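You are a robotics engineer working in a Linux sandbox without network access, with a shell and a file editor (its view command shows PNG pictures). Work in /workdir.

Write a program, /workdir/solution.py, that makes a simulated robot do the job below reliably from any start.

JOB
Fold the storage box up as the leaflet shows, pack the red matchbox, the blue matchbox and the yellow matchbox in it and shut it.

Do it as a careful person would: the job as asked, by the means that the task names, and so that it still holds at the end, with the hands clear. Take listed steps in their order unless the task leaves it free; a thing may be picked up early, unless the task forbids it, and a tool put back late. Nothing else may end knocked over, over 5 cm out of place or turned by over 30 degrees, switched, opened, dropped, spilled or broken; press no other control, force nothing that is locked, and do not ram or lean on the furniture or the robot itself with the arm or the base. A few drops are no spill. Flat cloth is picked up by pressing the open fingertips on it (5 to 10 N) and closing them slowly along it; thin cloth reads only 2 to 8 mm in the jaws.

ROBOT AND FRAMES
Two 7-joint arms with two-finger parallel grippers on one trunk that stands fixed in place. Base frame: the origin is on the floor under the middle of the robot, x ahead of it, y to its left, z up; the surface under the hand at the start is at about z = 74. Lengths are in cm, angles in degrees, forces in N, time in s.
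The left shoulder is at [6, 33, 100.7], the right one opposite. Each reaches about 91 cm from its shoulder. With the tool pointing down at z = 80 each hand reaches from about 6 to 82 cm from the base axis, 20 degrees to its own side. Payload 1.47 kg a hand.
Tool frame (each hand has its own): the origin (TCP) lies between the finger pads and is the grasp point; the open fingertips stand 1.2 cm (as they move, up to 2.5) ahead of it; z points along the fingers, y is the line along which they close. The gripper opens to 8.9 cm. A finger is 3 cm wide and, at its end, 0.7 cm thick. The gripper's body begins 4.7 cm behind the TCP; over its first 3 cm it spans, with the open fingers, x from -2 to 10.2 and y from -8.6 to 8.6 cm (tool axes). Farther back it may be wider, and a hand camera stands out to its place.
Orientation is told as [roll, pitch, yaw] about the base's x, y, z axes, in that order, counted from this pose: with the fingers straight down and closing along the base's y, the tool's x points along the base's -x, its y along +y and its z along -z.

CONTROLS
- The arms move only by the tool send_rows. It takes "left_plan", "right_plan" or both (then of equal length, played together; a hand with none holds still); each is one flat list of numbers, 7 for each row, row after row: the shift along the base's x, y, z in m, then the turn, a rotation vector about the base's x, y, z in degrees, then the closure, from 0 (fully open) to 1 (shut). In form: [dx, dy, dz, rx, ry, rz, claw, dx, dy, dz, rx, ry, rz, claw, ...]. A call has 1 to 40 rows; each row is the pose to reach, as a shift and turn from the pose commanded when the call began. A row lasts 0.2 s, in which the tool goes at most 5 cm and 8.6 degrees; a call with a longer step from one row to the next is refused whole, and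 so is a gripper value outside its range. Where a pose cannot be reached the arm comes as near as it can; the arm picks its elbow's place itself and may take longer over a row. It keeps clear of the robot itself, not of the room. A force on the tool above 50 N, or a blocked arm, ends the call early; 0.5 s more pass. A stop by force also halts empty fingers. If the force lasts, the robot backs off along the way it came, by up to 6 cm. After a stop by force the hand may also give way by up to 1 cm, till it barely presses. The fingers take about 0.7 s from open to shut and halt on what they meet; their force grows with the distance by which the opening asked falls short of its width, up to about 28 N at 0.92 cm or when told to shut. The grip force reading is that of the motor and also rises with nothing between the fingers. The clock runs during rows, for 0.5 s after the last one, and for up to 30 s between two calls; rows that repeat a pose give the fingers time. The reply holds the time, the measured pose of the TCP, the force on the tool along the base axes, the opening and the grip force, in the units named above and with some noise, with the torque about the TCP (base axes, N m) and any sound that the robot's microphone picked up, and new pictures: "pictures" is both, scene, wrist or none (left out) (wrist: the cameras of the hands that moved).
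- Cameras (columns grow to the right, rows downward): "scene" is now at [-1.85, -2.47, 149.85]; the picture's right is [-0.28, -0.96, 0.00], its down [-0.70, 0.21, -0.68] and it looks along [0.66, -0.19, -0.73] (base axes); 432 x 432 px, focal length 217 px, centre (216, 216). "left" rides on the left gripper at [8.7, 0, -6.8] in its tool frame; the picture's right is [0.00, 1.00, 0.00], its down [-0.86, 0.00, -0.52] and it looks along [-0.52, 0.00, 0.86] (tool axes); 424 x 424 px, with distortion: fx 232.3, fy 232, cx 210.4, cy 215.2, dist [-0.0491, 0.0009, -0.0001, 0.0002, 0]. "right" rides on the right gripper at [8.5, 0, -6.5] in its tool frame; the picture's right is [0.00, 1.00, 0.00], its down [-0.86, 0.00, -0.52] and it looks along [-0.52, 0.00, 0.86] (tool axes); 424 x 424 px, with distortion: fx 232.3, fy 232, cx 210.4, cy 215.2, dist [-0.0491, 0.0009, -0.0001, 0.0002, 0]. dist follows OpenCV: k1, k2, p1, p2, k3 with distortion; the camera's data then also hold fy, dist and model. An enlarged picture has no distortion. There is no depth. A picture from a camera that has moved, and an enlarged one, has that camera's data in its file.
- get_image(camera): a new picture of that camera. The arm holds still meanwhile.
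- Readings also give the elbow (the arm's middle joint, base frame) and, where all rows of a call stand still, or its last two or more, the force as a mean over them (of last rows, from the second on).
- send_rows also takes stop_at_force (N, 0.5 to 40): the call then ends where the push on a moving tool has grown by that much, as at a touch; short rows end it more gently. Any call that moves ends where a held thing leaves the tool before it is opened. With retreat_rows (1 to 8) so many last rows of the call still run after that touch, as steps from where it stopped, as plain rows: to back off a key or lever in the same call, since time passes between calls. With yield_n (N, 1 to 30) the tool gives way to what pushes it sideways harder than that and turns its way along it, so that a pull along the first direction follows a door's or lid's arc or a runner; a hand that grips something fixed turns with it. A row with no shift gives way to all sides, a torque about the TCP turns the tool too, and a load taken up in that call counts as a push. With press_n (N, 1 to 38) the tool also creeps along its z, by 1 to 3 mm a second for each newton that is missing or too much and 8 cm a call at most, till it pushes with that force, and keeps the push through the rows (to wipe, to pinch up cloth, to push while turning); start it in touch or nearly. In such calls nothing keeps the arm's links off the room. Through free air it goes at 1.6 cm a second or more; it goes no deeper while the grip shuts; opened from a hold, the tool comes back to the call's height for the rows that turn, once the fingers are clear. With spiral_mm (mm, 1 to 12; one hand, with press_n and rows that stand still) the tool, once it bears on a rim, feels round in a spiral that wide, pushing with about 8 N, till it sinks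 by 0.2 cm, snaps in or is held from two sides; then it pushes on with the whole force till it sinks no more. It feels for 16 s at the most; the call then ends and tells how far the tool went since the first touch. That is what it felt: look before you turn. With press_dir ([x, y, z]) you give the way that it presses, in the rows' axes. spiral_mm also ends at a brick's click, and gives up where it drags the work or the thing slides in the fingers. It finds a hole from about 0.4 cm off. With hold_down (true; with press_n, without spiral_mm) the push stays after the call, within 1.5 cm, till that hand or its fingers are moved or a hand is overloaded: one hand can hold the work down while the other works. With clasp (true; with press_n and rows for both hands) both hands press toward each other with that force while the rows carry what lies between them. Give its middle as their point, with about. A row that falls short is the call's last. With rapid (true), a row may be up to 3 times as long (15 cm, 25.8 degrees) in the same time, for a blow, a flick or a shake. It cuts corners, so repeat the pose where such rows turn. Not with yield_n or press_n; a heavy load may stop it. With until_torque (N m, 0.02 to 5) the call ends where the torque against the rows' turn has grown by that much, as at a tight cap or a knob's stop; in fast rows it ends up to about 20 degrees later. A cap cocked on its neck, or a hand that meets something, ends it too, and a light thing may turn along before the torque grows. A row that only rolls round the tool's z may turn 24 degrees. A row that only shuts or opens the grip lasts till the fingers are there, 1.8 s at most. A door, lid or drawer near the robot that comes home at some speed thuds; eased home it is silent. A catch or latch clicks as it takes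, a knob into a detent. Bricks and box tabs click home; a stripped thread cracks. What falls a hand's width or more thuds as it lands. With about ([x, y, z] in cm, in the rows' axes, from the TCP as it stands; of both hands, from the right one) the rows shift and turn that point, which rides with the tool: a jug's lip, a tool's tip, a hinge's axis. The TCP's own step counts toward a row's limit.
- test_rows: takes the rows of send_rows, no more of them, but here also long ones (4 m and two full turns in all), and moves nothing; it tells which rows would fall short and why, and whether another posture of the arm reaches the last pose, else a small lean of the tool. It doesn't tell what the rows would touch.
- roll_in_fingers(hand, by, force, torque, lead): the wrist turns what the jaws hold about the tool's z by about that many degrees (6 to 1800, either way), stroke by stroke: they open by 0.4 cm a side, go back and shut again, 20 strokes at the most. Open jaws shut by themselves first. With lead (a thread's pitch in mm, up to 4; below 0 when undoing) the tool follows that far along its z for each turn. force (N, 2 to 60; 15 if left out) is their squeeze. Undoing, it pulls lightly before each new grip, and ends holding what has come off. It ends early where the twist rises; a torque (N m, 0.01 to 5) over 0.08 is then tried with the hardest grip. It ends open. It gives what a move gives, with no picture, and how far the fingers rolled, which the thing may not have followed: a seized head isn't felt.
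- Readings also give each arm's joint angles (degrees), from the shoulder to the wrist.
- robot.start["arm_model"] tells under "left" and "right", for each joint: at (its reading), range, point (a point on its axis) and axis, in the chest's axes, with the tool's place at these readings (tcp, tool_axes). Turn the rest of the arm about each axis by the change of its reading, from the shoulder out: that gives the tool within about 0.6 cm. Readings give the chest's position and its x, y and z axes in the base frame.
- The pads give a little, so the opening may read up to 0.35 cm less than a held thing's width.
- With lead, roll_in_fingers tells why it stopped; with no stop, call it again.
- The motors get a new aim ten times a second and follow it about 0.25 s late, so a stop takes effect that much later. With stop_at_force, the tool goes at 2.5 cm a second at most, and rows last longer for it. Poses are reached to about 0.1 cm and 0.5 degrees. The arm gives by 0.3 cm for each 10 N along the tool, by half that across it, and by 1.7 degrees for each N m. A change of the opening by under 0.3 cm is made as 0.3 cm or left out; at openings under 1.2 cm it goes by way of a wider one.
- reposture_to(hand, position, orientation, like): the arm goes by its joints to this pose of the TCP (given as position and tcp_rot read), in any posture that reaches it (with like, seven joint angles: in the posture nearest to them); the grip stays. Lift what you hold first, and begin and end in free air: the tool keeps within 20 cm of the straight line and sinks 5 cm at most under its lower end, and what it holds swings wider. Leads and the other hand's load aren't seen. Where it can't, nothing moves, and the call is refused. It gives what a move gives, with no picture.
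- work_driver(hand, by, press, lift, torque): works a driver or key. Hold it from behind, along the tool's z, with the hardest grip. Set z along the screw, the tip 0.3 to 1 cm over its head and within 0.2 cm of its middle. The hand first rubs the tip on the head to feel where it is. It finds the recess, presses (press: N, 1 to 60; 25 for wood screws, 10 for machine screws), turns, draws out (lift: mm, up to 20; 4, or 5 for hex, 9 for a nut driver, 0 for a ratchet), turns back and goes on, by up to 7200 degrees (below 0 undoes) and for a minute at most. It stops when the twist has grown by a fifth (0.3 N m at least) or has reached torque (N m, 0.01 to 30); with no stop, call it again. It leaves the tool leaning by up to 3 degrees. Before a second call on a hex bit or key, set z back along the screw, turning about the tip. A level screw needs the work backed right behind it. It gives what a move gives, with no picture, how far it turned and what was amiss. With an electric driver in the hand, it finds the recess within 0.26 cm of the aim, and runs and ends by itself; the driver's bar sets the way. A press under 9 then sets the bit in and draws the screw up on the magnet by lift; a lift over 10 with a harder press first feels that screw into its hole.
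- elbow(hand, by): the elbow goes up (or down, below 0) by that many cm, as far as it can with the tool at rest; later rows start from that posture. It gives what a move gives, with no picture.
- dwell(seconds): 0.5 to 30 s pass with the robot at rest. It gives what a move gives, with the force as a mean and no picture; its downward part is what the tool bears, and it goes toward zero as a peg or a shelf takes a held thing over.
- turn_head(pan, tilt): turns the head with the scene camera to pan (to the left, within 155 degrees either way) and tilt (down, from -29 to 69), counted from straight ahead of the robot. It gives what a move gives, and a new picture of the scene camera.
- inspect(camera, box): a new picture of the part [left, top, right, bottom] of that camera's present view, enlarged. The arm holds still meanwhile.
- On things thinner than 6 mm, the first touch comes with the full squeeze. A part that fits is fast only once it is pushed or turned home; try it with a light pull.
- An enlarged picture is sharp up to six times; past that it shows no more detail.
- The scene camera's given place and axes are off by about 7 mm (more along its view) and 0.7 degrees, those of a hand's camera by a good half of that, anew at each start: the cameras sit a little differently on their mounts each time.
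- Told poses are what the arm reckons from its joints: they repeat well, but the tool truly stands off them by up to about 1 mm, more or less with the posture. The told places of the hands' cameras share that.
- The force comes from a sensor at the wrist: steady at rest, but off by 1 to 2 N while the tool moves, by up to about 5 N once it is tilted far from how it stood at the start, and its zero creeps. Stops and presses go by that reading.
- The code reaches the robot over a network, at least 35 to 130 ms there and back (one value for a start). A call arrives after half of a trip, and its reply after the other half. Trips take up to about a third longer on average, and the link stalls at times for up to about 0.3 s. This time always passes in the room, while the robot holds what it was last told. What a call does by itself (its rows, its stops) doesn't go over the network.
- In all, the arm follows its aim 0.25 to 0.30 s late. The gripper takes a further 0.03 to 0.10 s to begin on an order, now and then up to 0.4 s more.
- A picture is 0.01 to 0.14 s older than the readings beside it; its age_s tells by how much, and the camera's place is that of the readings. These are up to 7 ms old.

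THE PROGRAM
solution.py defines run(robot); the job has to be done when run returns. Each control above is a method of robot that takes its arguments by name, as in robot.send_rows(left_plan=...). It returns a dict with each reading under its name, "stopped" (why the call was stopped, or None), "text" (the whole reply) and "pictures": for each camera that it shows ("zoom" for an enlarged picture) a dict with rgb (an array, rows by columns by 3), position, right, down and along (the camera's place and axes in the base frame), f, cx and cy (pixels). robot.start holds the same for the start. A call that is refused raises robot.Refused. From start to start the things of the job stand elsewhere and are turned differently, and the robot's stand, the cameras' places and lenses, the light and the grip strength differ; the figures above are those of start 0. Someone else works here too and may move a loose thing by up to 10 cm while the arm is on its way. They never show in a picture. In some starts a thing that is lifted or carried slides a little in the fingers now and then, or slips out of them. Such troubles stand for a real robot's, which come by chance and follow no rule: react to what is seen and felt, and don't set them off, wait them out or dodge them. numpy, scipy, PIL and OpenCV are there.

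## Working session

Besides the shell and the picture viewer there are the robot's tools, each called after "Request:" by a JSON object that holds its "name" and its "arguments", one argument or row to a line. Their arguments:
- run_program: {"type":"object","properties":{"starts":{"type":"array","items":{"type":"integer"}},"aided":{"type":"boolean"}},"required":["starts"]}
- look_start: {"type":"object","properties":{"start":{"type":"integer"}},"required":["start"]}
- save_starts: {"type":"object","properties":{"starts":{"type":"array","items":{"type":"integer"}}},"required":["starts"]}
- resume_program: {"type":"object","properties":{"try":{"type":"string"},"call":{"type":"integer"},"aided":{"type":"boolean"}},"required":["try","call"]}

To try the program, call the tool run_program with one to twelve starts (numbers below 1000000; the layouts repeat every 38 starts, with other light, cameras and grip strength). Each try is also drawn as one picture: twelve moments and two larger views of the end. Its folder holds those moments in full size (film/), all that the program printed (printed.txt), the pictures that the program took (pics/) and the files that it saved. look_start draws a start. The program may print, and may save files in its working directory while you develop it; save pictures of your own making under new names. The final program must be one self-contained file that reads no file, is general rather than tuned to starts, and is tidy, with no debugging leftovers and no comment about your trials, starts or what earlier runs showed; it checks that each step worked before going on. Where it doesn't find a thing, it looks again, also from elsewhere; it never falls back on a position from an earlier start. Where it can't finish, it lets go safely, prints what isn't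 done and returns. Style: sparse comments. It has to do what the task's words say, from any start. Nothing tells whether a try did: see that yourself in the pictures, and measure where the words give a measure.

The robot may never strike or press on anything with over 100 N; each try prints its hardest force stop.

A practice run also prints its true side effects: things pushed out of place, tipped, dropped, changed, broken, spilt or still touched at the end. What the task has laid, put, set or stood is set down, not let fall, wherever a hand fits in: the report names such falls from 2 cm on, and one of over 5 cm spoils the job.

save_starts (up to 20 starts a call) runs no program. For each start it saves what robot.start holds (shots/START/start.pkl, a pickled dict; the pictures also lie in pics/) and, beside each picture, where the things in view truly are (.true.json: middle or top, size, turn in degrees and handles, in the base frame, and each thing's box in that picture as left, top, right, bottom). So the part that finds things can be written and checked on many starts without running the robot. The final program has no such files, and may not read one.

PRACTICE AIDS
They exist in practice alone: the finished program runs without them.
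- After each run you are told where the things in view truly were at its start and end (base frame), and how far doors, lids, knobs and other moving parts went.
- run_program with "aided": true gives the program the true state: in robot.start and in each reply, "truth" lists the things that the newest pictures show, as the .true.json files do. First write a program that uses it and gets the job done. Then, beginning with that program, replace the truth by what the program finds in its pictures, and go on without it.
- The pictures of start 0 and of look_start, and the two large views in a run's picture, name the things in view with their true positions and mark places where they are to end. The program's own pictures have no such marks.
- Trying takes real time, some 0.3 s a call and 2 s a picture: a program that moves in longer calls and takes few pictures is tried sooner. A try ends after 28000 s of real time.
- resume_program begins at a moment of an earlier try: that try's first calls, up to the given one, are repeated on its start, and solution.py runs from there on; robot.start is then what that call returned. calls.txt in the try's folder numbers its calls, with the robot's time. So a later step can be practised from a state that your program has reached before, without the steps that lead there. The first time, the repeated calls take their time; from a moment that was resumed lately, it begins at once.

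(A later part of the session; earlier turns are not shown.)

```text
truly, parts that move: storage box right front ear turns from 90 (shut) to 0 (open) degrees: -0 at the start, -10.4 to 162.4 on the way, 86.7 at the end; storage box front wall turns from 90 (shut) to 0 (open) degrees: 0 at the start, 0 to 142.8 on the way, 90.3 at the end; storage box right outer wall turns from 90 (shut) to 0 (open) degrees: -0 at the start, -0 to 90.5 on the way, 40.1 at the end; storage box right wall top turns from 90 (shut) to 0 (open) degrees: 0 at the start, 0 to 103.6 on the way, 59.6 at the end; storage box right inner wall turns from 90 (shut) to 0 (open) degrees: 0 at the start, 0 to 77.3 on the way, 40.8 at the end; storage box left inner wall turns from 90 (shut) to 0 (open) degrees: 0 at the start, 0 to 94 on the way, 90.6 at the end; storage box right back ear turns from 90 (shut) to 0 (open) degrees: 0 at the start, -3.6 to 159.6 on the way, 84 at the end; storage box back wall turns from 90 (shut) to 0 (open) degrees: -0 at the start, -0 to 90.3 on the way, 88 at the end
trying again: the left hand could not reach its pose
STOP 439 pack2 a move of the right hand was stopped by force
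end 443 pack2 t853

start 2: the program ran to its end; ended at 91 s after 48 calls; force stops 0; side effects: none; picture: runs/057_start2/film.png
truly, at the start (base frame, cm): storage box middle [54.4, -22.5, 74.1], turned -87.0 degrees; red matchbox middle [72.3, 5.3, 74.8], turned -30.0 degrees; storage box inside top [54.8, -22.5, 74.2], turned -87.0 degrees; blue matchbox middle [68.7, -40.1, 74.8], turned -161.0 degrees; yellow matchbox middle [73.9, -5.0, 74.8], turned -31.0 degrees; short edging strip middle [61.5, 48.3, 75.7], turned -2.0 degrees; short edging strip middle [61.5, 45.2, 75.7], turned 2.0 degrees; long edging strip middle [61.5, 42.1, 75.7], turned 1.0 degrees; storage box right inner wall middle [55.3, -39.6, 74.1], turned to 0.0 degrees (shut 90.0, open 0.0); storage box right front ear middle [47.1, -33.6, 74.1], turned to -0.0 degrees (shut 90.0, open 0.0); storage box right wall top middle [55.2, -36.7, 74.1], turned to 0.0 degrees (shut 90.0, open 0.0); storage box right outer wall middle [55.0, -33.8, 74.1], turned to -0.0 degrees (shut 90.0, open 0.0); storage box right back ear middle [62.9, -32.8, 74.1], turned to 0.0 degrees (shut 90.0, open 0.0); little chest middle [64.5, 30.7, 78.4], turned -90.0 degrees; storage box front wall middle [46.4, -22.9, 74.1], turned to 0.0 degrees (shut 90.0, open 0.0); storage box right lid wing middle [71.1, -31.4, 74.1], turned to 0.0 degrees (shut 90.0, open 0.0)
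truly, at the end (base frame, cm): storage box middle [49.0, -24.0, 74.1], turned -90.0 degrees; red matchbox middle [72.3, 5.3, 74.8], turned -30.0 degrees; storage box inside top [49.4, -24.0, 74.2], turned -90.0 degrees; blue matchbox middle [61.3, -64.9, 74.8], turned -180.0 degrees; yellow matchbox middle [68.5, -5.1, 74.8], turned -32.0 degrees; short paste brush middle [64.4, 6.5, 83.6], turned -90.0 degrees; glue pot middle [63.5, 6.5, 77.3], turned -90.0 degrees; storage box left lid wing middle [65.2, -14.4, 74.1], turned to 0.4 degrees (shut 90.0, open 0.0); storage box left back ear middle [57.0, -13.4, 74.1], turned to 0.5 degrees (shut 90.0, open 0.0); red little drawer middle [69.5, 15.0, 79.2], turned -86.0 degrees; storage box left inner wall middle [49.1, -6.9, 74.1], turned to 0.0 degrees (shut 90.0, open 0.0); storage box lid middle [65.0, -24.1, 74.1], turned to 0.0 degrees (shut 90.0, open 0.0); storage box left wall top middle [49.1, -9.8, 74.1], turned to 0.0 degrees (shut 90.0, open 0.0); storage box tuck flap middle [72.6, -24.2, 74.1], turned to -0.0 degrees (shut 90.0, open 0.0); yellow little drawer middle [56.0, 15.5, 79.2], turned 0.0 degrees; storage box left outer wall middle [49.1, -12.7, 74.1], turned to 0.2 degrees (shut 90.0, open 0.0)
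truly, parts that move: storage box right inner wall turns from 90 (shut) to 0 (open) degrees: 0 at the start, 0 to 0 on the way, 0 at the end; storage box right front ear turns from 90 (shut) to 0 (open) degrees: -0 at the start, -0 to -0 on the way, 0 at the end; storage box right wall top turns from 90 (shut) to 0 (open) degrees: 0 at the start, 0 to 0 on the way, 0 at the end; storage box right outer wall turns from 90 (shut) to 0 (open) degrees: -0 at the start, -0 to -0 on the way, 0 at the end; storage box right back ear turns from 90 (shut) to 0 (open) degrees: 0 at the start, 0 to 0.4 on the way, 0.4 at the end; storage box front wall turns from 90 (shut) to 0 (open) degrees: 0 at the start, 0 to 0.2 on the way, 0.2 at the end; storage box right lid wing turns from 90 (shut) to 0 (open) degrees: 0 at the start, 0 to 0.3 on the way, 0.3 at the end; storage box back wall turns from 90 (shut) to 0 (open) degrees: -0 at the start, -0 to -0 on the way, 0 at the end
STOP 47 park the right hand could not reach its pose
end 48 park t91

start 7: the program ran to its end; ended at 118 s after 69 calls; force stops 0; side effects: none; picture: runs/057_start7/film.png
truly, at the start (base frame, cm): storage box middle [56.7, -29.9, 74.1], turned -109.0 degrees; red matchbox middle [70.3, -6.8, 74.8], turned -3.0 degrees; storage box inside top [57.0, -30.1, 74.2], turned -109.0 degrees; blue matchbox middle [62.5, -48.7, 74.8], turned -129.0 degrees; yellow matchbox middle [77.1, 2.8, 74.8], turned 45.0 degrees; short edging strip middle [61.5, 48.3, 75.7], turned -2.0 degrees; short edging strip middle [61.5, 45.2, 75.7], turned 1.0 degrees; long edging strip middle [61.5, 42.1, 75.7], turned 1.0 degrees; storage box right front ear middle [45.8, -37.5, 74.1],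 turned to -0.0 degrees (shut 90.0, open 0.0); storage box right inner wall middle [51.2, -46.1, 74.1], turned to 0.0 degrees (shut 90.0, open 0.0); storage box right wall top middle [52.1, -43.4, 74.1], turned to 0.0 degrees (shut 90.0, open 0.0); storage box right outer wall middle [53.0, -40.6, 74.1], turned to -0.0 degrees (shut 90.0, open 0.0); little chest middle [64.5, 30.7, 78.4], turned -90.0 degrees; storage box front wall middle [49.1, -27.4, 74.1], turned to 0.0 degrees (shut 90.0, open 0.0); storage box right back ear middle [60.7, -42.6, 74.1], turned to 0.0 degrees (shut 90.0, open 0.0); yellow little drawer middle [56.0, 15.5, 79.2], turned 0.0 degrees
truly, at the end (base frame, cm): storage box middle [52.2, -25.5, 74.1], turned -92.0 degrees; red matchbox middle [53.3, -64.5, 74.8], turned 0.0 degrees; storage box inside top [52.6, -25.5, 74.2], turned -92.0 degrees; blue matchbox middle [61.6, -64.8, 74.8], turned -180.0 degrees; yellow matchbox middle [70.3, -4.1, 74.8], turned 45.0 degrees; short paste brush middle [64.4, 6.5, 83.6], turned -90.0 degrees; glue pot middle [63.5, 6.5, 77.3], turned -90.0 degrees; storage box left lid wing middle [68.6, -16.2, 74.1], turned to 0.3 degrees (shut 90.0, open 0.0); storage box left back ear middle [60.4, -15.0, 74.1], turned to 0.3 degrees (shut 90.0, open 0.0); red little drawer middle [69.5, 15.0, 79.2], turned -86.0 degrees; storage box left inner wall middle [52.6, -8.4, 74.1], turned to 0.0 degrees (shut 90.0, open 0.0); storage box left wall top middle [52.6, -11.2, 74.1], turned to 0.0 degrees (shut 90.0, open 0.0); storage box left outer wall middle [52.5, -14.2, 74.1], turned to 0.0 degrees (shut 90.0, open 0.0); yellow little drawer middle [56.0, 15.5, 79.2], turned 0.0 degrees; storage box lid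 middle [68.2, -25.9, 74.1], turned to -0.0 degrees (shut 90.0, open 0.0); storage box back wall middle [60.2, -25.7, 74.1], turned to 0.0 degrees (shut 90.0, open 0.0)
truly, parts that move: storage box right front ear turns from 90 (shut) to 0 (open) degrees: -0 at the start, -0 to -0 on the way, 0 at the end; storage box right inner wall turns from 90 (shut) to 0 (open) degrees: 0 at the start, 0 to 0 on the way, -0 at the end; storage box right wall top turns from 90 (shut) to 0 (open) degrees: 0 at the start, 0 to 0 on the way, 0 at the end; storage box right outer wall turns from 90 (shut) to 0 (open) degrees: -0 at the start, -0 to 0.1 on the way, 0.1 at the end; storage box front wall turns from 90 (shut) to 0 (open) degrees: 0 at the start, 0 to 0.2 on the way, 0.2 at the end; storage box right back ear turns from 90 (shut) to 0 (open) degrees: 0 at the start, 0 to 0.5 on the way, 0.5 at the end; storage box back wall turns from 90 (shut) to 0 (open) degrees: -0 at the start, -0 to -0 on the way, 0 at the end; storage box left front ear turns from 90 (shut) to 0 (open) degrees: -0 at the start, -0 to -0 on the way, 0 at the end
STOP 68 park the right hand could not reach its pose
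end 69 park t118

start 9: the program ran to its end; ended at 994 s after 501 calls; force stops 0; side effects: none; picture: runs/057_start9/film.png
truly, at the start (base frame, cm): storage box middle [53.9, -32.8, 74.1], turned -82.0 degrees; red matchbox middle [63.3, -12.8, 74.8], turned -19.0 degrees; storage box inside top [54.3, -32.7, 74.2], turned -82.0 degrees; blue matchbox middle [69.8, -46.4, 74.8], turned 159.0 degrees; yellow matchbox middle [73.7, -6.8, 74.8], turned -81.0 degrees; storage box right front ear middle [47.7, -44.5, 74.1], turned to -0.0 degrees (shut 90.0, open 0.0); storage box front wall middle [46.0, -33.9, 74.1], turned to 0.0 degrees (shut 90.0, open 0.0); storage box right outer wall middle [55.6, -44.0, 74.1], turned to -0.0 degrees (shut 90.0, open 0.0); storage box right wall top middle [56.0, -46.9, 74.1], turned to 0.0 degrees (shut 90.0, open 0.0); storage box right inner wall middle [56.4, -49.7, 74.1], turned to 0.0 degrees (shut 90.0, open 0.0); storage box left front ear middle [44.6, -23.4, 74.1], turned to -0.0 degrees (shut 90.0, open 0.0); storage box right back ear middle [63.3, -42.2, 74.1], turned to 0.0 degrees (shut 90.0, open 0.0); storage box back wall middle [61.9, -31.6, 74.1], turned to -0.0 degrees (shut 90.0, open 0.0); short paste brush middle [64.4, 1.5, 83.6], turned -90.0 degrees; storage box left outer wall middle [52.3, -21.6, 74.1], turned to -0.0 degrees (shut 90.0, open 0.0); yellow little drawer middle [56.0, 10.5, 79.2], turned 0.0 degrees
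truly, at the end (base frame, cm): storage box middle [49.2, -27.9, 74.1], turned -78.0 degrees; red matchbox middle [50.0, -32.6, 75.0], turned 12.0 degrees; storage box inside top [49.6, -27.8, 74.2], turned -78.0 degrees; blue matchbox middle [48.0, -23.2, 75.0], turned -166.0 degrees; yellow matchbox middle [49.2, -28.0, 75.0], turned 15.0 degrees; storage box right wall top middle [51.0, -36.1, 79.5], turned to 88.5 degrees (shut 90.0, open 0.0); storage box left wall top middle [47.4, -19.8, 79.5], turned to 88.8 degrees (shut 90.0, open 0.0); storage box left front ear middle [44.4, -20.4, 76.7], turned to 89.5 degrees (shut 90.0, open 0.0); storage box right front ear middle [48.0, -36.7, 76.7], turned to 89.5 degrees (shut 90.0, open 0.0); storage box right outer wall middle [51.1, -36.3, 76.8], turned to 89.5 degrees (shut 90.0, open 0.0); storage box left outer wall middle [47.4, -19.5, 76.8], turned to 89.5 degrees (shut 90.0, open 0.0); storage box left lid wing middle [47.5, -20.4, 77.3], turned to 90.5 degrees (shut 90.0, open 0.0); storage box right lid wing middle [50.8, -35.4, 77.3], turned to 93.8 degrees (shut 90.0, open 0.0); storage box right inner wall middle [50.9, -35.8, 76.9], turned to 90.7 degrees (shut 90.0, open 0.0); storage box left inner wall middle [47.5, -20.0, 76.9], turned to 90.5 degrees (shut 90.0, open 0.0); storage box right back ear middle [53.9, -35.5, 76.6], turned to 89.5 degrees (shut 90.0, open 0.0)
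truly, parts that move: storage box right front ear turns from 90 (shut) to 0 (open) degrees: -0 at the start, -9 to 162.4 on the way, 89.5 at the end; storage box front wall turns from 90 (shut) to 0 (open) degrees: 0 at the start, 0 to 142.2 on the way, 89.7 at the end; storage box right outer wall turns from 90 (shut) to 0 (open) degrees: -0 at the start, -0 to 90.4 on the way, 89.5 at the end; storage box right wall top turns from 90 (shut) to 0 (open) degrees: 0 at the start, 0 to 103.6 on the way, 88.5 at the end; storage box right inner wall turns from 90 (shut) to 0 (open) degrees: 0 at the start, 0 to 104.5 on the way, 90.7 at the end; storage box left front ear turns from 90 (shut) to 0 (open) degrees: -0 at the start, -9 to 163.5 on the way, 89.5 at the end; storage box right back ear turns from 90 (shut) to 0 (open) degrees: 0 at the start, -3.7 to 162.8 on the way, 89.5 at the end; storage box back wall turns from 90 (shut) to 0 (open) degrees: -0 at the start, -0 to 90.8 on the way, 90.8 at the end
end 501 shut t994

start 1: the program ran to its end; ended at 110 s after 61 calls; force stops 0; side effects: none; picture: runs/057_start1/film.png
truly, at the start (base frame, cm): storage box middle [57.8, -24.7, 74.1], turned -113.0 degrees; red matchbox middle [81.3, -13.4, 74.8], turned -51.0 degrees; storage box inside top [58.2, -24.9, 74.2], turned -113.0 degrees; blue matchbox middle [67.2, -47.6, 74.8], turned -4.0 degrees; yellow matchbox middle [79.4, 2.0, 74.8], turned -124.0 degrees; yellow little drawer middle [61.0, 10.5, 79.2], turned 0.0 degrees; short paste brush middle [69.4, 1.5, 83.6], turned -90.0 degrees; storage box right front ear middle [46.4, -31.4, 74.1], turned to -0.0 degrees (shut 90.0, open 0.0); storage box right outer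 wall middle [53.4, -35.1, 74.1], turned to -0.0 degrees (shut 90.0, open 0.0); storage box right wall top middle [52.2, -37.8, 74.1], turned to 0.0 degrees (shut 90.0, open 0.0); storage box right inner wall middle [51.1, -40.5, 74.1], turned to 0.0 degrees (shut 90.0, open 0.0); storage box left front ear middle [54.8, -11.8, 74.1], turned to -0.0 degrees (shut 90.0, open 0.0); glue pot middle [68.5, 1.5, 77.3], turned -90.0 degrees; storage box front wall middle [50.5, -21.6, 74.1], turned to 0.0 degrees (shut 90.0, open 0.0); storage box right back ear middle [60.9, -37.6, 74.1], turned to 0.0 degrees (shut 90.0, open 0.0); storage box left inner wall middle [64.5, -9.0, 74.1], turned to 0.0 degrees (shut 90.0, open 0.0)
truly, at the end (base frame, cm): storage box middle [56.0, -29.6, 74.1], turned -93.0 degrees; red matchbox middle [71.8, -12.5, 74.8], turned -51.0 degrees; storage box inside top [56.4, -29.6, 74.2], turned -93.0 degrees; yellow matchbox middle [79.4, 2.0, 74.8], turned -124.0 degrees; short paste brush middle [69.4, 1.5, 83.6], turned -90.0 degrees; storage box left lid wing middle [72.7, -20.8, 74.1], turned to 0.4 degrees (shut 90.0, open 0.0); storage box left back ear middle [64.5, -19.4, 74.1], turned to 0.1 degrees (shut 90.0, open 0.0); glue pot middle [68.5, 1.5, 77.3], turned -90.0 degrees; storage box left inner wall middle [57.0, -12.5, 74.1], turned to 0.0 degrees (shut 90.0, open 0.0); storage box left wall top middle [56.8, -15.4, 74.1], turned to 0.0 degrees (shut 90.0, open 0.0); storage box left outer wall middle [56.6, -18.3, 74.1], turned to 0.0 degrees (shut 90.0, open 0.0); storage box lid middle [72.0, -30.5, 74.1], turned to 0.0 degrees (shut 90.0, open 0.0); storage box back wall middle [64.1, -30.1, 74.1], turned to -0.0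 degrees (shut 90.0, open 0.0); red little drawer middle [74.5, 10.0, 79.2], turned -86.0 degrees; storage box tuck flap middle [79.6, -30.9, 74.1], turned to 0.0 degrees (shut 90.0, open 0.0); yellow little drawer middle [61.0, 10.5, 79.2], turned 0.0 degrees
truly, parts that move: storage box right front ear turns from 90 (shut) to 0 (open) degrees: -0 at the start, -0 to -0 on the way, 0 at the end; storage box right outer wall turns from 90 (shut) to 0 (open) degrees: -0 at the start, -0 to 0.1 on the way, 0.1 at the end; storage box right wall top turns from 90 (shut) to 0 (open) degrees: 0 at the start, 0 to 0 on the way, -0 at the end; storage box right inner wall turns from 90 (shut) to 0 (open) degrees: 0 at the start, 0 to 0 on the way, 0 at the end; storage box left front ear turns from 90 (shut) to 0 (open) degrees: -0 at the start, -0 to -0 on the way, 0 at the end; storage box front wall turns from 90 (shut) to 0 (open) degrees: 0 at the start, 0 to 0.2 on the way, 0.2 at the end; storage box right back ear turns from 90 (shut) to 0 (open) degrees: 0 at the start, 0 to 0.4 on the way, 0.4 at the end; storage box left inner wall turns from 90 (shut) to 0 (open) degrees: 0 at the start, 0 to 0 on the way, 0 at the end
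STOP 60 park the right hand could not reach its pose
end 61 park t110

start 4: the program ran to its end; ended at 142 s after 70 calls; force stops 0; side effects: none; picture: runs/057_start4/film.png
truly, at the start (base frame, cm): storage box middle [63.0, -24.2, 74.1], turned -58.0 degrees; red matchbox middle [78.1, -0.3, 74.8], turned 7.0 degrees; storage box inside top [63.3, -24.0, 74.2], turned -58.0 degrees; blue matchbox middle [66.3, -48.7, 74.8], turned 126.0 degrees; yellow matchbox middle [83.6, -7.4, 75.0], turned -58.0 degrees; storage box right front ear middle [61.9, -37.4, 74.1], turned to -0.0 degrees (shut 90.0, open 0.0); storage box front wall middle [56.2, -28.5, 74.1], turned to 0.0 degrees (shut 90.0, open 0.0); short paste brush middle [69.4, 1.5, 83.6], turned -90.0 degrees; yellow little drawer middle [61.0, 10.5, 79.2], turned 0.0 degrees; storage box right outer wall middle [68.9, -33.8, 74.1], turned to -0.0 degrees (shut 90.0, open 0.0); storage box left front ear middle [50.6, -19.3, 74.1], turned to -0.0 degrees (shut 90.0, open 0.0); storage box right wall top middle [70.5, -36.3, 74.1], turned to -0.0 degrees (shut 90.0, open 0.0); storage box left inner wall middle [53.9, -9.7, 74.1], turned to 0.0 degrees (shut 90.0, open 0.0); storage box right inner wall middle [72.0, -38.7, 74.1], turned to 0.0 degrees (shut 90.0, open 0.0); storage box left wall top middle [55.4, -12.1, 74.1], turned to 0.0 degrees (shut 90.0, open 0.0); glue pot middle [68.5, 1.5, 77.3], turned -90.0 degrees
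truly, at the end (base frame, cm): storage box middle [54.7, -28.9, 74.1], turned -90.0 degrees; red matchbox middle [78.1, -0.3, 74.8], turned 7.0 degrees; storage box inside top [55.1, -28.9, 74.2], turned -90.0 degrees; blue matchbox middle [65.8, -63.0, 74.8], turned 180.0 degrees; yellow matchbox middle [71.4, -11.9, 74.8], turned -3.0 degrees; storage box left lid wing middle [70.8, -19.2, 74.1], turned to 0.7 degrees (shut 90.0, open 0.0); storage box left back ear middle [62.5, -18.2, 74.1], turned to 0.8 degrees (shut 90.0, open 0.0); glue pot middle [68.5, 1.5, 77.3], turned -90.0 degrees; storage box left inner wall middle [54.6, -11.8, 74.1], turned to -0.0 degrees (shut 90.0, open 0.0); short paste brush middle [69.4, 1.5, 83.6], turned -90.0 degrees; storage box left wall top middle [54.6, -14.7, 74.1], turned to 0.0 degrees (shut 90.0, open 0.0); storage box left outer wall middle [54.6, -17.6, 74.1], turned to 0.2 degrees (shut 90.0, open 0.0); storage box lid middle [70.6, -28.9, 74.1], turned to 0.0 degrees (shut 90.0, open 0.0); storage box back wall middle [62.7, -28.9, 74.1], turned to -0.0 degrees (shut 90.0, open 0.0); storage box tuck flap middle [78.3, -28.9, 74.1], turned to -0.0 degrees (shut 90.0, open 0.0); red little drawer middle [74.5, 10.0, 79.2], turned -86.0 degrees
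truly, parts that move: storage box right front ear turns from 90 (shut) to 0 (open) degrees: -0 at the start, -0 to 0.3 on the way, 0.3 at the end; storage box front wall turns from 90 (shut) to 0 (open) degrees: 0 at the start, 0 to 0.3 on the way, 0.3 at the end; storage box right outer wall turns from 90 (shut) to 0 (open) degrees: -0 at the start, -0 to 0.1 on the way, 0 at the end; storage box left front ear turns from 90 (shut) to 0 (open) degrees: -0 at the start, -0 to 0.2 on the way, 0.2 at the end; storage box right wall top turns from 90 (shut) to 0 (open) degrees: -0 at the start, -0 to -0 on the way, 0 at the end; storage box left inner wall turns from 90 (shut) to 0 (open) degrees: 0 at the start, 0 to 0 on the way, -0 at the end; storage box right inner wall turns from 90 (shut) to 0 (open) degrees: 0 at the start, 0 to 0 on the way, 0 at the end; storage box left wall top turns from 90 (shut) to 0 (open) degrees: 0 at the start, 0 to 0 on the way, 0 at the end
STOP 67 park the right hand could not reach its pose
end 70 park t142

start 12: the program ran to its end; ended at 35 s after 25 calls; force stops 0; side effects: none; picture: runs/057_start12/film.png
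truly, at the start (base frame, cm): storage box middle [61.6, -31.0, 74.1], turned -59.0 degrees; red matchbox middle [83.1, 0.9, 74.8], turned -63.0 degrees; storage box inside top [61.9, -30.8, 74.2], turned -59.0 degrees; blue matchbox middle [81.0, -47.5, 74.8], turned -180.0 degrees; yellow matchbox middle [62.0, -1.3, 74.8], turned 162.0 degrees; storage box front wall middle [54.7, -35.2, 74.1], turned to 0.0 degrees (shut 90.0, open 0.0); storage box right front ear middle [60.3, -44.2, 74.1], turned to -0.0 degrees (shut 90.0, open 0.0); yellow little drawer middle [61.0, 15.5, 79.2], turned 0.0 degrees; short paste brush middle [69.4, 6.5, 83.6], turned -90.0 degrees; storage box left front ear middle [49.3, -25.9, 74.1], turned to -0.0 degrees (shut 90.0, open 0.0); storage box right outer wall middle [67.4, -40.7, 74.1], turned to -0.0 degrees (shut 90.0, open 0.0); storage box left outer wall middle [55.8, -21.3, 74.1], turned to -0.0 degrees (shut 90.0, open 0.0); glue pot middle [68.5, 6.5, 77.3], turned -90.0 degrees; storage box right wall top middle [68.9, -43.2, 74.1], turned to 0.0 degrees (shut 90.0, open 0.0); storage box left inner wall middle [52.8, -16.4, 74.1], turned to 0.0 degrees (shut 90.0, open 0.0); storage box left wall top middle [54.3, -18.8, 74.1], turned to 0.0 degrees (shut 90.0, open 0.0)
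truly, at the end (base frame, cm): storage box middle [61.6, -31.0, 74.1], turned -59.0 degrees; red matchbox middle [83.1, 0.9, 74.8], turned -63.0 degrees; storage box inside top [61.9, -30.8, 74.2], turned -59.0 degrees; blue matchbox middle [81.0, -47.5, 74.8], turned -180.0 degrees; yellow matchbox middle [62.0, -1.3, 74.8], turned 162.0 degrees; storage box right front ear middle [60.3, -44.2, 74.1], turned to -0.0 degrees (shut 90.0, open 0.0); storage box right inner wall middle [70.4, -45.7, 74.1], turned to 0.0 degrees (shut 90.0, open 0.0); storage box right wall top middle [68.9, -43.2, 74.1], turned to 0.0 degrees (shut 90.0, open 0.0); green round tray middle [60.4, -86.6, 75.2], turned 174.0 degrees; storage box right outer wall middle [67.4, -40.7, 74.1], turned to -0.0 degrees (shut 90.0, open 0.0); orange round tray middle [49.6, -86.6, 75.2], turned -168.0 degrees; storage box front wall middle [54.7, -35.2, 74.1], turned to 0.0 degrees (shut 90.0, open 0.0); storage box right back ear middle [73.9, -36.1, 74.1], turned to 0.0 degrees (shut 90.0, open 0.0); yellow little drawer middle [61.0, 15.5, 79.2], turned 0.0 degrees
truly, parts that move: storage box front wall turns from 90 (shut) to 0 (open) degrees: 0 at the start, 0 to 0 on the way, 0 at the end; storage box right front ear turns from 90 (shut) to 0 (open) degrees: -0 at the start, -0 to -0 on the way, -0 at the end; storage box left front ear turns from 90 (shut) to 0 (open) degrees: -0 at the start, -0 to -0 on the way, -0 at the end; storage box right outer wall turns from 90 (shut) to 0 (open) degrees: -0 at the start, -0 to -0 on the way, -0 at the end; storage box left outer wall turns from 90 (shut) to 0 (open) degrees: -0 at the start, -0 to -0 on the way, -0 at the end; storage box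 right wall top turns from 90 (shut) to 0 (open) degrees: 0 at the start, 0 to 0 on the way, 0 at the end; storage box left inner wall turns from 90 (shut) to 0 (open) degrees: 0 at the start, 0 to 0 on the way, 0 at the end; storage box left wall top turns from 90 (shut) to 0 (open) degrees: 0 at the start, 0 to 0 on the way, 0 at the end
STOP 24 survey the red matchbox was not found
end 25 survey t34
```

```bash
cd /workdir; for s in 15 3 8 0 6 19 2 7 9 1 4 12; do echo -n "$s: "; grep -h '^@ mat' runs/057_start$s/trace.txt | cut -c1-260; done; for s in 2 7 1 4; do echo == $s; grep -v '^ ' runs/057_start$s/trace.txt | tail -12 | cut -c1-250; done
```

```text
15: @ mat err [ 0.2 -0.4  0.3  0.8] mount [ 0.42  0.06  0.5  -0.3   0.12  0.01] gains [1.03 0.98 0.98] box [ 0.09 -0.09  0.  ] -0.05242744056972537 ('blue', array([0.2, 0.1])) ('red', array([-0.1, -0.2])) ('yellow', array([-0.2, -0.3]))
3: 8: @ mat err [ 0.  -0.6  0.1  0.4] mount [ 0.03 -0.15  0.32  0.18 -0.16  0.18] gains [1.   1.01 0.99] box [0.14 0.02 0.  ] -0.2171450518918956 ('blue', array([0.1, 0.1])) ('red', array([ 0. , -0.4])) ('yellow', array([-0.1, -0.4]))
0: @ mat err [-0.3 -0.4 -0.   0.5] mount [ 0.1  -0.62 -0.99  0.2   0.17 -0.1 ] gains [0.99 1.01 1.01] box [ 0.04 -0.09  0.  ] -0.039309265588939546 ('blue', array([0.1, 0.3])) ('red', array([ 0.1, -0.4])) ('yellow', array([-0.2, -0.4]))
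6: @ mat err [-0.2 -0.6 -0.1  0.7] mount [ 0.21 -0.28 -0.83  0.01 -0.21  0.16] gains [1.06 1.01 0.9 ] box [-0.11  0.11  0.  ] 0.4039920793923173 ('blue', array([-0.2,  0.5])) ('red', array([ 0. , -0.2])) ('yellow', array([-0.1, -0.3]))
19: @ mat err [-0.3 -0.7  0.2  0.5] mount [-0.22  0.11  0.8  -0.05  0.07 -0.11] gains [1.02 0.98 0.99] box [-0.17  0.02  0.  ] 0.17777012507553636 ('blue', array([-0.2,  0.3])) ('red', array([-0.1, -0.3])) ('yellow', array([-0.3, -0.2]))
2: @ mat err [-0.3 -0.4  0.1  0.6] mount [-0.28  0.01 -0.11  0.12 -0.17  0.14] gains [1.02 0.98 1.01] box [0.17 0.02 0.  ] 0.4728511663807975 ('blue', array([0.1, 0.4])) ('red', array([-0.1, -0.4])) ('yellow', array([-0.1, -0.2]))
7: @ mat err [-0.1 -0.5 -0.2  0.4] mount [ 0.16 -0.31  0.02 -0.2   0.21 -0.01] gains [1.04 0.99 0.95] box [-0.11 -0.04  0.  ] 0.11377436094544535 ('blue', array([-0.2,  0.2])) ('red', array([ 0. , -0.5])) ('yellow', array([-0.3, -0.3]))
9: 1: @ mat err [-0.1 -0.7  0.1  0.7] mount [ 0.14 -0.42  0.24  0.02 -0.09 -0.1 ] gains [1.01 0.99 0.99] box [-0.07 -0.05  0.  ] -0.031130034541515528 ('blue', array([0. , 0.3])) ('red', array([-0.4, -0.3])) ('yellow', array([-0.2, -0.4]))
4: @ mat err [-0.  -0.4  0.2  0.8] mount [ 0.08  0.14  0.19 -0.44 -0.08 -0.01] gains [1.   1.01 1.  ] box [0.   0.07 0.  ] -0.16200839668780986 ('blue', array([0. , 0.3])) ('red', array([-0. , -0.2])) ('yellow', array([ 0.1, -0.1]))
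12: == 2
39 park t79 r tip[-19.   24.7   2. ] F[ 0.7 -1.2  3. ] w0.00  
40 park t82 r tip[-19.   19.4   2. ] F[0.8 1.3 3.6] w0.00  y[68.6, -5.1, 74.8]/-32/0 
41 park t83 r tip[-19.1  19.2   3.6] F[ 0.6  0.4 -0.4] w0.00  
42 park t84 r tip[-14.5  19.2   9.1] F[ 0.1 -0.1 -0.7] w0.00  
43 park t89 r tip[-17.9  14.2  26. ] F[-0.   0.4 -0.5] w8.84  
@ 44 park spot yellow True true [68.5, -5.1, 74.8] -32.0 0 err [-0.04 -0.1 ] 0
47 park t91 r tip[-18.6  18.8  24.2] F[ 0.6  0.7 -0.5] w7.44  s far as the arm can: row 2 (row 2: the arm is stretched; short by 0.7 cm and 0.0 degrees)
!! 47 park r right hand out of reach, approached as far as the arm can: row 2 (row 2: the arm is stretched; short by 0.7 cm and 0.0 degrees)
Traceback (most recent call last):
<run_path>.Trouble: the right hand could not reach its pose

# 48 end t91
== 7
60 park t113 r tip[-20.2  10.4  26. ] F[-0.1 -0.3  0.2] w8.89  
@ 61 park spot yellow True true [70.3, -4.1, 74.8] 45.0 0 err [-0.08 -0.13] -2
62 park t115 r tip[-19.8  10.1  26. ] F[-0.2 -0.6  0.3] w8.89  
@ 63 park spot yellow True true [70.3, -4.1, 74.8] 45.0 0 err [-0.08 -0.22] -2
65 park t116 r tip[-19.8  10.1  26. ] F[-0.1 -0.   0.3] w8.89  
@ 66 park spot yellow True true [70.3, -4.1, 74.8] 45.0 0 err [-0.08 -0.22] -2
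68 park t118 r tip[-21.   14.8  24.3] F[-0.3 -0.3  0. ] w5.81  s far as the arm can: row 2 (row 2: the arm is stretched; short by 2.7 cm and 4.0 degrees)
!! 68 park r right hand out of reach, approached as far as the arm can: row 2 (row 2: the arm is stretched; short by 2.7 cm and 4.0 degrees)
Traceback (most recent call last):
<run_path>.Trouble: the right hand could not reach its pose

# 69 end t118
== 1
51 park t95 r tip[-18.1  22.7   2.2] F[ 0.4 -1.2  3.2] w0.00  
52 park t98 r tip[-17.6  14.4   2.2] F[-0.3  0.7  3.9] w0.00  r[71.7, -12.6, 75.2]/-51/11 
53 park t99 r tip[-17.6  14.3   4. ] F[ 0.2 -0.1  0. ] w0.00  r[71.8, -12.5, 74.8]/-51/0 
54 park t101 r tip[-13.2  13.7   9.4] F[ 0.4 -0.1  0.1] w0.00  
55 park t106 r tip[-17.    9.5  26. ] F[ 0.1  0.  -0.3] w8.88  
@ 56 park spot red True true [71.8, -12.5, 74.8] -51.0 0 err [-0.22 -0.26] 0
60 park t110 r tip[-17.7  13.8  24.1] F[ 0.3  0.  -0.1] w6.03  far as the arm can: row 10 (row 10: the arm is stretched; short by 0.4 cm and 4.0 degrees)
!! 60 park r right hand out of reach, approached as far as the arm can: row 10 (row 10: the arm is stretched; short by 0.4 cm and 4.0 degrees)
Traceback (most recent call last):
<run_path>.Trouble: the right hand could not reach its pose

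# 61 end t110
== 4
60 park t121 r tip[-17.1  16.5   3.8] F[-0.1  0.7  0. ] w0.00  
61 park t122 r tip[-12.5  16.4   9.1] F[ 0.1  0.1 -0.4] w0.00  
62 park t128 r tip[-16.5  11.2  26. ] F[-0.2  0.2  0.3] w8.84  
@ 63 park spot yellow True true [71.4, -11.9, 74.8] -3.0 0 err [-0.07  0.02] 3
67 park t130 r tip[-16.8  15.5  24.3] F[0.3 0.5 0. ] w6.24   row 6 (row 6: joint 7 at its end (1 is at the shoulder); short by 0.4 cm and 3.0 degrees)
!! 67 park r right hand out of reach, approached as far as the arm can: row 6 (row 6: joint 7 at its end (1 is at the shoulder); short by 0.4 cm and 3.0 degrees)
Traceback (most recent call last):
<run_path>.Trouble: the right hand could not reach its pose

69 park t139 r tip[-16.8  15.4   4.4] F[0.1 0.1 0.3] w5.85  
70 park t142 r tip[-16.8  15.5   0.1] F[ 0.4 -0.5  2. ] w5.85  
# 70 end t142
```

```bash
cd /workdir; for s in 15 8 0 6 19 9; do echo == $s; grep -h '^!!' runs/057_start$s/trace.txt | grep -v 'click' | cut -c1-220 | sed 's/hand out of reach, approached as far as the arm can//; s/(1 is at the shoulder)//'| head -12; grep -h '^@.* in[LR] ' runs/057_start$s/trace.txt | cut -c1-260; done
```

```text
== 15
!! 320 inL l left : row 1 (row 1: the arm is stretched; short by 0.2 cm and 3.0 degrees)
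!! 321 inL l left : row 1 (row 1: the arm is stretched; short by 0.2 cm and 3.0 degrees)
!! 353 inL l left : row 6 (row 6: the arm is stretched; short by 0.5 cm and 4.0 degrees)
!! 354 inL l left : row 1 (row 1: the arm is stretched; short by 0.3 cm and 4.0 degrees)
!! 355 inL l left : row 1 (row 1: the arm is stretched; short by 0.2 cm and 4.0 degrees)
@ 332 inL box [ 36.9 -33.6] 24 err [-0.  -0.1] 0 FW=90/87 BW=84/82 LBE=88/86 RBE=85/83 LFE=87/86 RFE=87/86 ROW=48/43 LOW=48/52 LWT=90/60 LIW=90/18
@ 367 inL box [ 36.9 -34.7] 22 err [ 0.  -0.2] 0 FW=90/87 BW=84/82 LBE=88/86 RBE=86/83 LFE=87/86 RFE=89/86 ROW=47/40 LOW=88/52 LWT=90/61 LIW=90/24
@ 400 inR box [ 36.9 -34.7] 23 err [ 0.1 -0.2] 0 FW=90/? BW=83/81 LBE=90/86 RBE=86/? LFE=90/86 RFE=89/86 ROW=100/49 LOW=90/46 LWT=90/61 LIW=90/24 RWT=90/37 RIW=90/67
== 8
!! 122 move l left : row 1 (row 1: the arm would meet the other arm; short by 3.6 cm and 0.0 degrees)
!! 124 move l left : row 1 (row 1: the arm would meet the other arm; short by 2.9 cm and 0.0 degrees)
@ 338 inL box [ 36.3 -32.7] 18 err [-0.  -0.1] 0 FW=93/87 BW=90/87 LBE=91/89 RBE=89/? LFE=88/89 RFE=88/85 ROW=48/44 LOW=92/90 LWT=90/88 LIW=90/91
@ 368 inR box [ 36.2 -32.8] 18 err [ 0.  -0.2] 0 FW=91/? BW=91/89 LBE=90/90 RBE=89/? LFE=90/90 RFE=88/90 ROW=92/90 LOW=90/90 LWT=90/88 LIW=90/91 RWT=90/88 RIW=90/91
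== 0
@ 339 inL box [ 44.8 -29.7] 10 err [-0.  0.] 0 FW=88/87 BW=90/88 LBE=88/89 RBE=86/85 LFE=91/89 RFE=86/85 ROW=47/46 LOW=92/90 LWT=90/89 LIW=90/91
@ 375 inR box [ 44.8 -29.8] 10 err [ 0.  -0.1] -1 FW=90/? BW=91/89 LBE=90/90 RBE=86/90 LFE=90/90 RFE=86/90 ROW=92/90 LOW=90/90 LWT=90/89 LIW=90/90 RWT=90/88 RIW=90/91
== 6
@ 350 inL box [ 43.9 -30. ] 10 err [-0.2  0.2] -1 FW=89/85 BW=85/82 LBE=88/85 RBE=86/84 LFE=90/86 RFE=86/86 ROW=50/46 LOW=88/47 LWT=90/58 LIW=90/38
@ 381 inR box [ 43.9 -29.9] 9 err [-0.1  0.3] -1 FW=89/? BW=85/82 LBE=90/85 RBE=86/84 LFE=90/86 RFE=86/86 ROW=40/51 LOW=90/43 LWT=90/58 LIW=90/38 RWT=90/46 RIW=90/63
@ 410 inR box [ 43.9 -29.9] 9 err [-0.1  0.3] -0 FW=89/? BW=84/81 LBE=90/84 RBE=86/84 LFE=90/86 RFE=86/86 ROW=32/49 LOW=90/42 LWT=90/58 LIW=90/38 RWT=90/? RIW=90/63
@ 439 inR box [ 44.  -29.9] 8 err [-0.1  0.3] -1 FW=88/? BW=85/82 LBE=90/84 RBE=86/84 LFE=90/86 RFE=86/86 ROW=96/48 LOW=90/42 LWT=90/58 LIW=90/38 RWT=90/? RIW=90/63
== 19
!! 273 outL l left : row 3 (row 3: joint 1, 7 at its end ; short by 0.8 cm and 0.0 degrees)
!! 439 pack2 r stopped in row 2 (right hand): the force on the tool passed its limit at 50 N (the readings are from after the stop); the commanded pose is now the measured one
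@ 343 inL box [ 45.3 -32.4] 12 err [-0.1  0.1] -1 FW=89/87 BW=83/87 LBE=88/89 RBE=86/84 LFE=90/89 RFE=86/85 ROW=48/46 LOW=92/90 LWT=90/89 LIW=90/91
@ 373 inR box [ 45.1 -32.5] 13 err [-0.1  0.1] 1 FW=88/? BW=89/88 LBE=90/89 RBE=86/85 LFE=90/90 RFE=86/87 ROW=44/45 LOW=90/90 LWT=90/89 LIW=90/91 RWT=90/59 RIW=90/34
@ 402 inR box [ 44.9 -32.6] 13 err [-0.2  0. ] -0 FW=87/? BW=90/88 LBE=90/90 RBE=86/84 LFE=90/90 RFE=86/87 ROW=88/43 LOW=90/90 LWT=90/89 LIW=90/91 RWT=90/60 RIW=90/41
== 9
@ 329 inL box [ 49.1 -27.5] 12 err [-0.  0.] 1 FW=93/87 BW=90/88 LBE=85/89 RBE=89/? LFE=87/89 RFE=87/86 ROW=48/45 LOW=92/90 LWT=90/89 LIW=90/90
@ 359 inR box [ 49.  -27.6] 12 err [0. 0.] -0 FW=92/? BW=91/89 LBE=90/90 RBE=89/90 LFE=90/90 RFE=87/90 ROW=92/90 LOW=90/90 LWT=90/89 LIW=90/90 RWT=90/88 RIW=90/91
```

```bash
cd /workdir; for s in 6 0; do echo == $s; grep -E '^[0-9]+ in[LR] ' runs/057_start$s/trace.txt | grep -v reposture | cut -c1-150 | awk '$2=="inL"' | tail -22 | head -16; done
```

```text
== 6
329 inL t676 l tip[-22.   -5.   16.9] F[ 0.6 -0.1  0.7] w0.00  
330 inL t679 l tip[-17.2  -0.4   3.3] F[0.5 0.1 1. ] w0.00  
331 inL t681 l tip[-12.1  -0.5   6.5] F[0.1 0.1 0.7] w4.17 LFE=88 LIW=3 LWT=3 LOW=77 LBE=88 y=-30.3 
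332 inL t684 l tip[-7.4 -0.5  4.4] F[1.  0.  2.2] w3.13 LFE=89 LIW=10 LWT=95 LOW=88 LBE=89 
333 inL t687 l tip[-6.8 -0.5  2.7] F[ 0.5 -0.4  1.6] w3.76 LFE=92 LIW=30 LWT=101 LOW=90 FW=86 
334 inL t688 l tip[-7.  -0.4  2. ] F[0.8 0.1 1.6] w3.08 LIW=43 LWT=102 
335 inL t689 l tip[-7.6 -0.4  2. ] F[1.  0.2 1.1] w2.12 LFE=91 LIW=56 y=-30.1 yaw=10 
336 inL t691 l tip[-7.9 -0.4  2.1] F[2.3 0.2 0.7] w1.72 LFE=89 LIW=64 LWT=100 L=2 y=-29.9 tilt=1 
337 inL t692 l tip[-8.1 -0.4  2.3] F[3.6 0.9 1.8] w1.63 LIW=67 LWT=97 
338 inL t694 l tip[-8.1 -0.4  2.3] F[3.3 0.8 2.1] w1.63 LIW=68 
339 inL t695 l tip[-8.2 -0.5  2.1] F[ 0.3 -0.3  0.6] w2.52 LWT=96 
340 inL t696 l tip[-8.3 -0.4  7.6] F[-0.1 -0.3  0.1] w2.52 LFE=86 LIW=39 LWT=63 LOW=55 FW=85 LBE=86 
341 inL t697 l tip[-8.2 -0.4  7.1] F[ 0.2 -0.2  0.4] w0.00 LIW=41 LWT=66 LOW=47 LBE=85 yaw=11 
342 inL t700 l tip[-8.  -0.3  5.8] F[ 0.8 -0.   8.9] w0.00 LFE=91 LIW=44 LWT=72 LOW=50 y=-30.1 yaw=10 tilt=0 
343 inL t701 l tip[-8.3 -0.3  8. ] F[ 0.2 -0.2  0.6] w0.00 LFE=86 LIW=38 LWT=58 LOW=47 yaw=11 
344 inL t702 l tip[-8.3 -0.4 11.9] F[ 0.1 -0.1  0.5] w0.00  
== 0
320 inL t635 l tip[-12.1  -0.3   6.6] F[ 0.4 -0.7  1.1] w4.20 LIW=2 LBE=88 LOW=79 LWT=3 yaw=11 
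321 inL t639 l tip[-7.5 -0.4  4.3] F[ 0.4 -0.6  2. ] w2.83 LIW=8 LBE=89 LOW=89 LWT=95 LFE=89 
322 inL t641 l tip[-6.9 -0.4  2.8] F[ 0.2 -0.1  1.5] w3.81 LIW=24 LOW=90 LWT=103 
323 inL t642 l tip[-7.1 -0.4  2.1] F[ 0.8 -0.3  0.8] w3.00 LIW=40 
324 inL t644 l tip[-7.6 -0.4  2. ] F[0.4 0.  0.2] w2.13 LIW=53 
325 inL t645 l tip[-8.  -0.3  2.1] F[ 0.7  0.1 -0.2] w1.68 LIW=63 LOW=89 LWT=100 yaw=10 
326 inL t646 l tip[-8.2 -0.3  2.3] F[2.3 0.8 0.7] w1.65 LIW=67 LWT=98 y=-29.5 tilt=1 
327 inL t649 l tip[-8.4 -0.4  2.2] F[-0.6 -0.7  0.4] w0.64 LIW=106 LWT=75 y=-29.8 tilt=0 
328 inL t651 l tip[-8.4 -0.4  2.2] F[-0.3 -0.2 -0.1] w2.52 LIW=96 LWT=83 tilt=1 
329 inL t652 l tip[-8.4 -0.4  7.7] F[-0.1 -0.2 -0.1] w2.52  
330 inL t653 l tip[-8.2 -0.4  7. ] F[-0.2 -0.3 -0.1] w0.00  
331 inL t656 l tip[-8.  -0.4  5.6] F[-1.1 -0.7  8.2] w0.00 FW=87 LIW=91 LOW=90 LWT=89 tilt=0 heard: click, click
332 inL t657 l tip[-8.2 -0.4  8. ] F[-0.3 -0.7  0.1] w0.00 LOW=90 
333 inL t658 l tip[-8.2 -0.4 12. ] F[-0.6 -0.3 -0.2] w0.00  
334 inL t659 r tip[ 8.   5.9 12.5] F[0.  0.2 0.4] w5.01 L=1 
335 inL t660 r tip[12.1  5.4 20.4] F[-0.1  0.1  0.3] w5.01  
```

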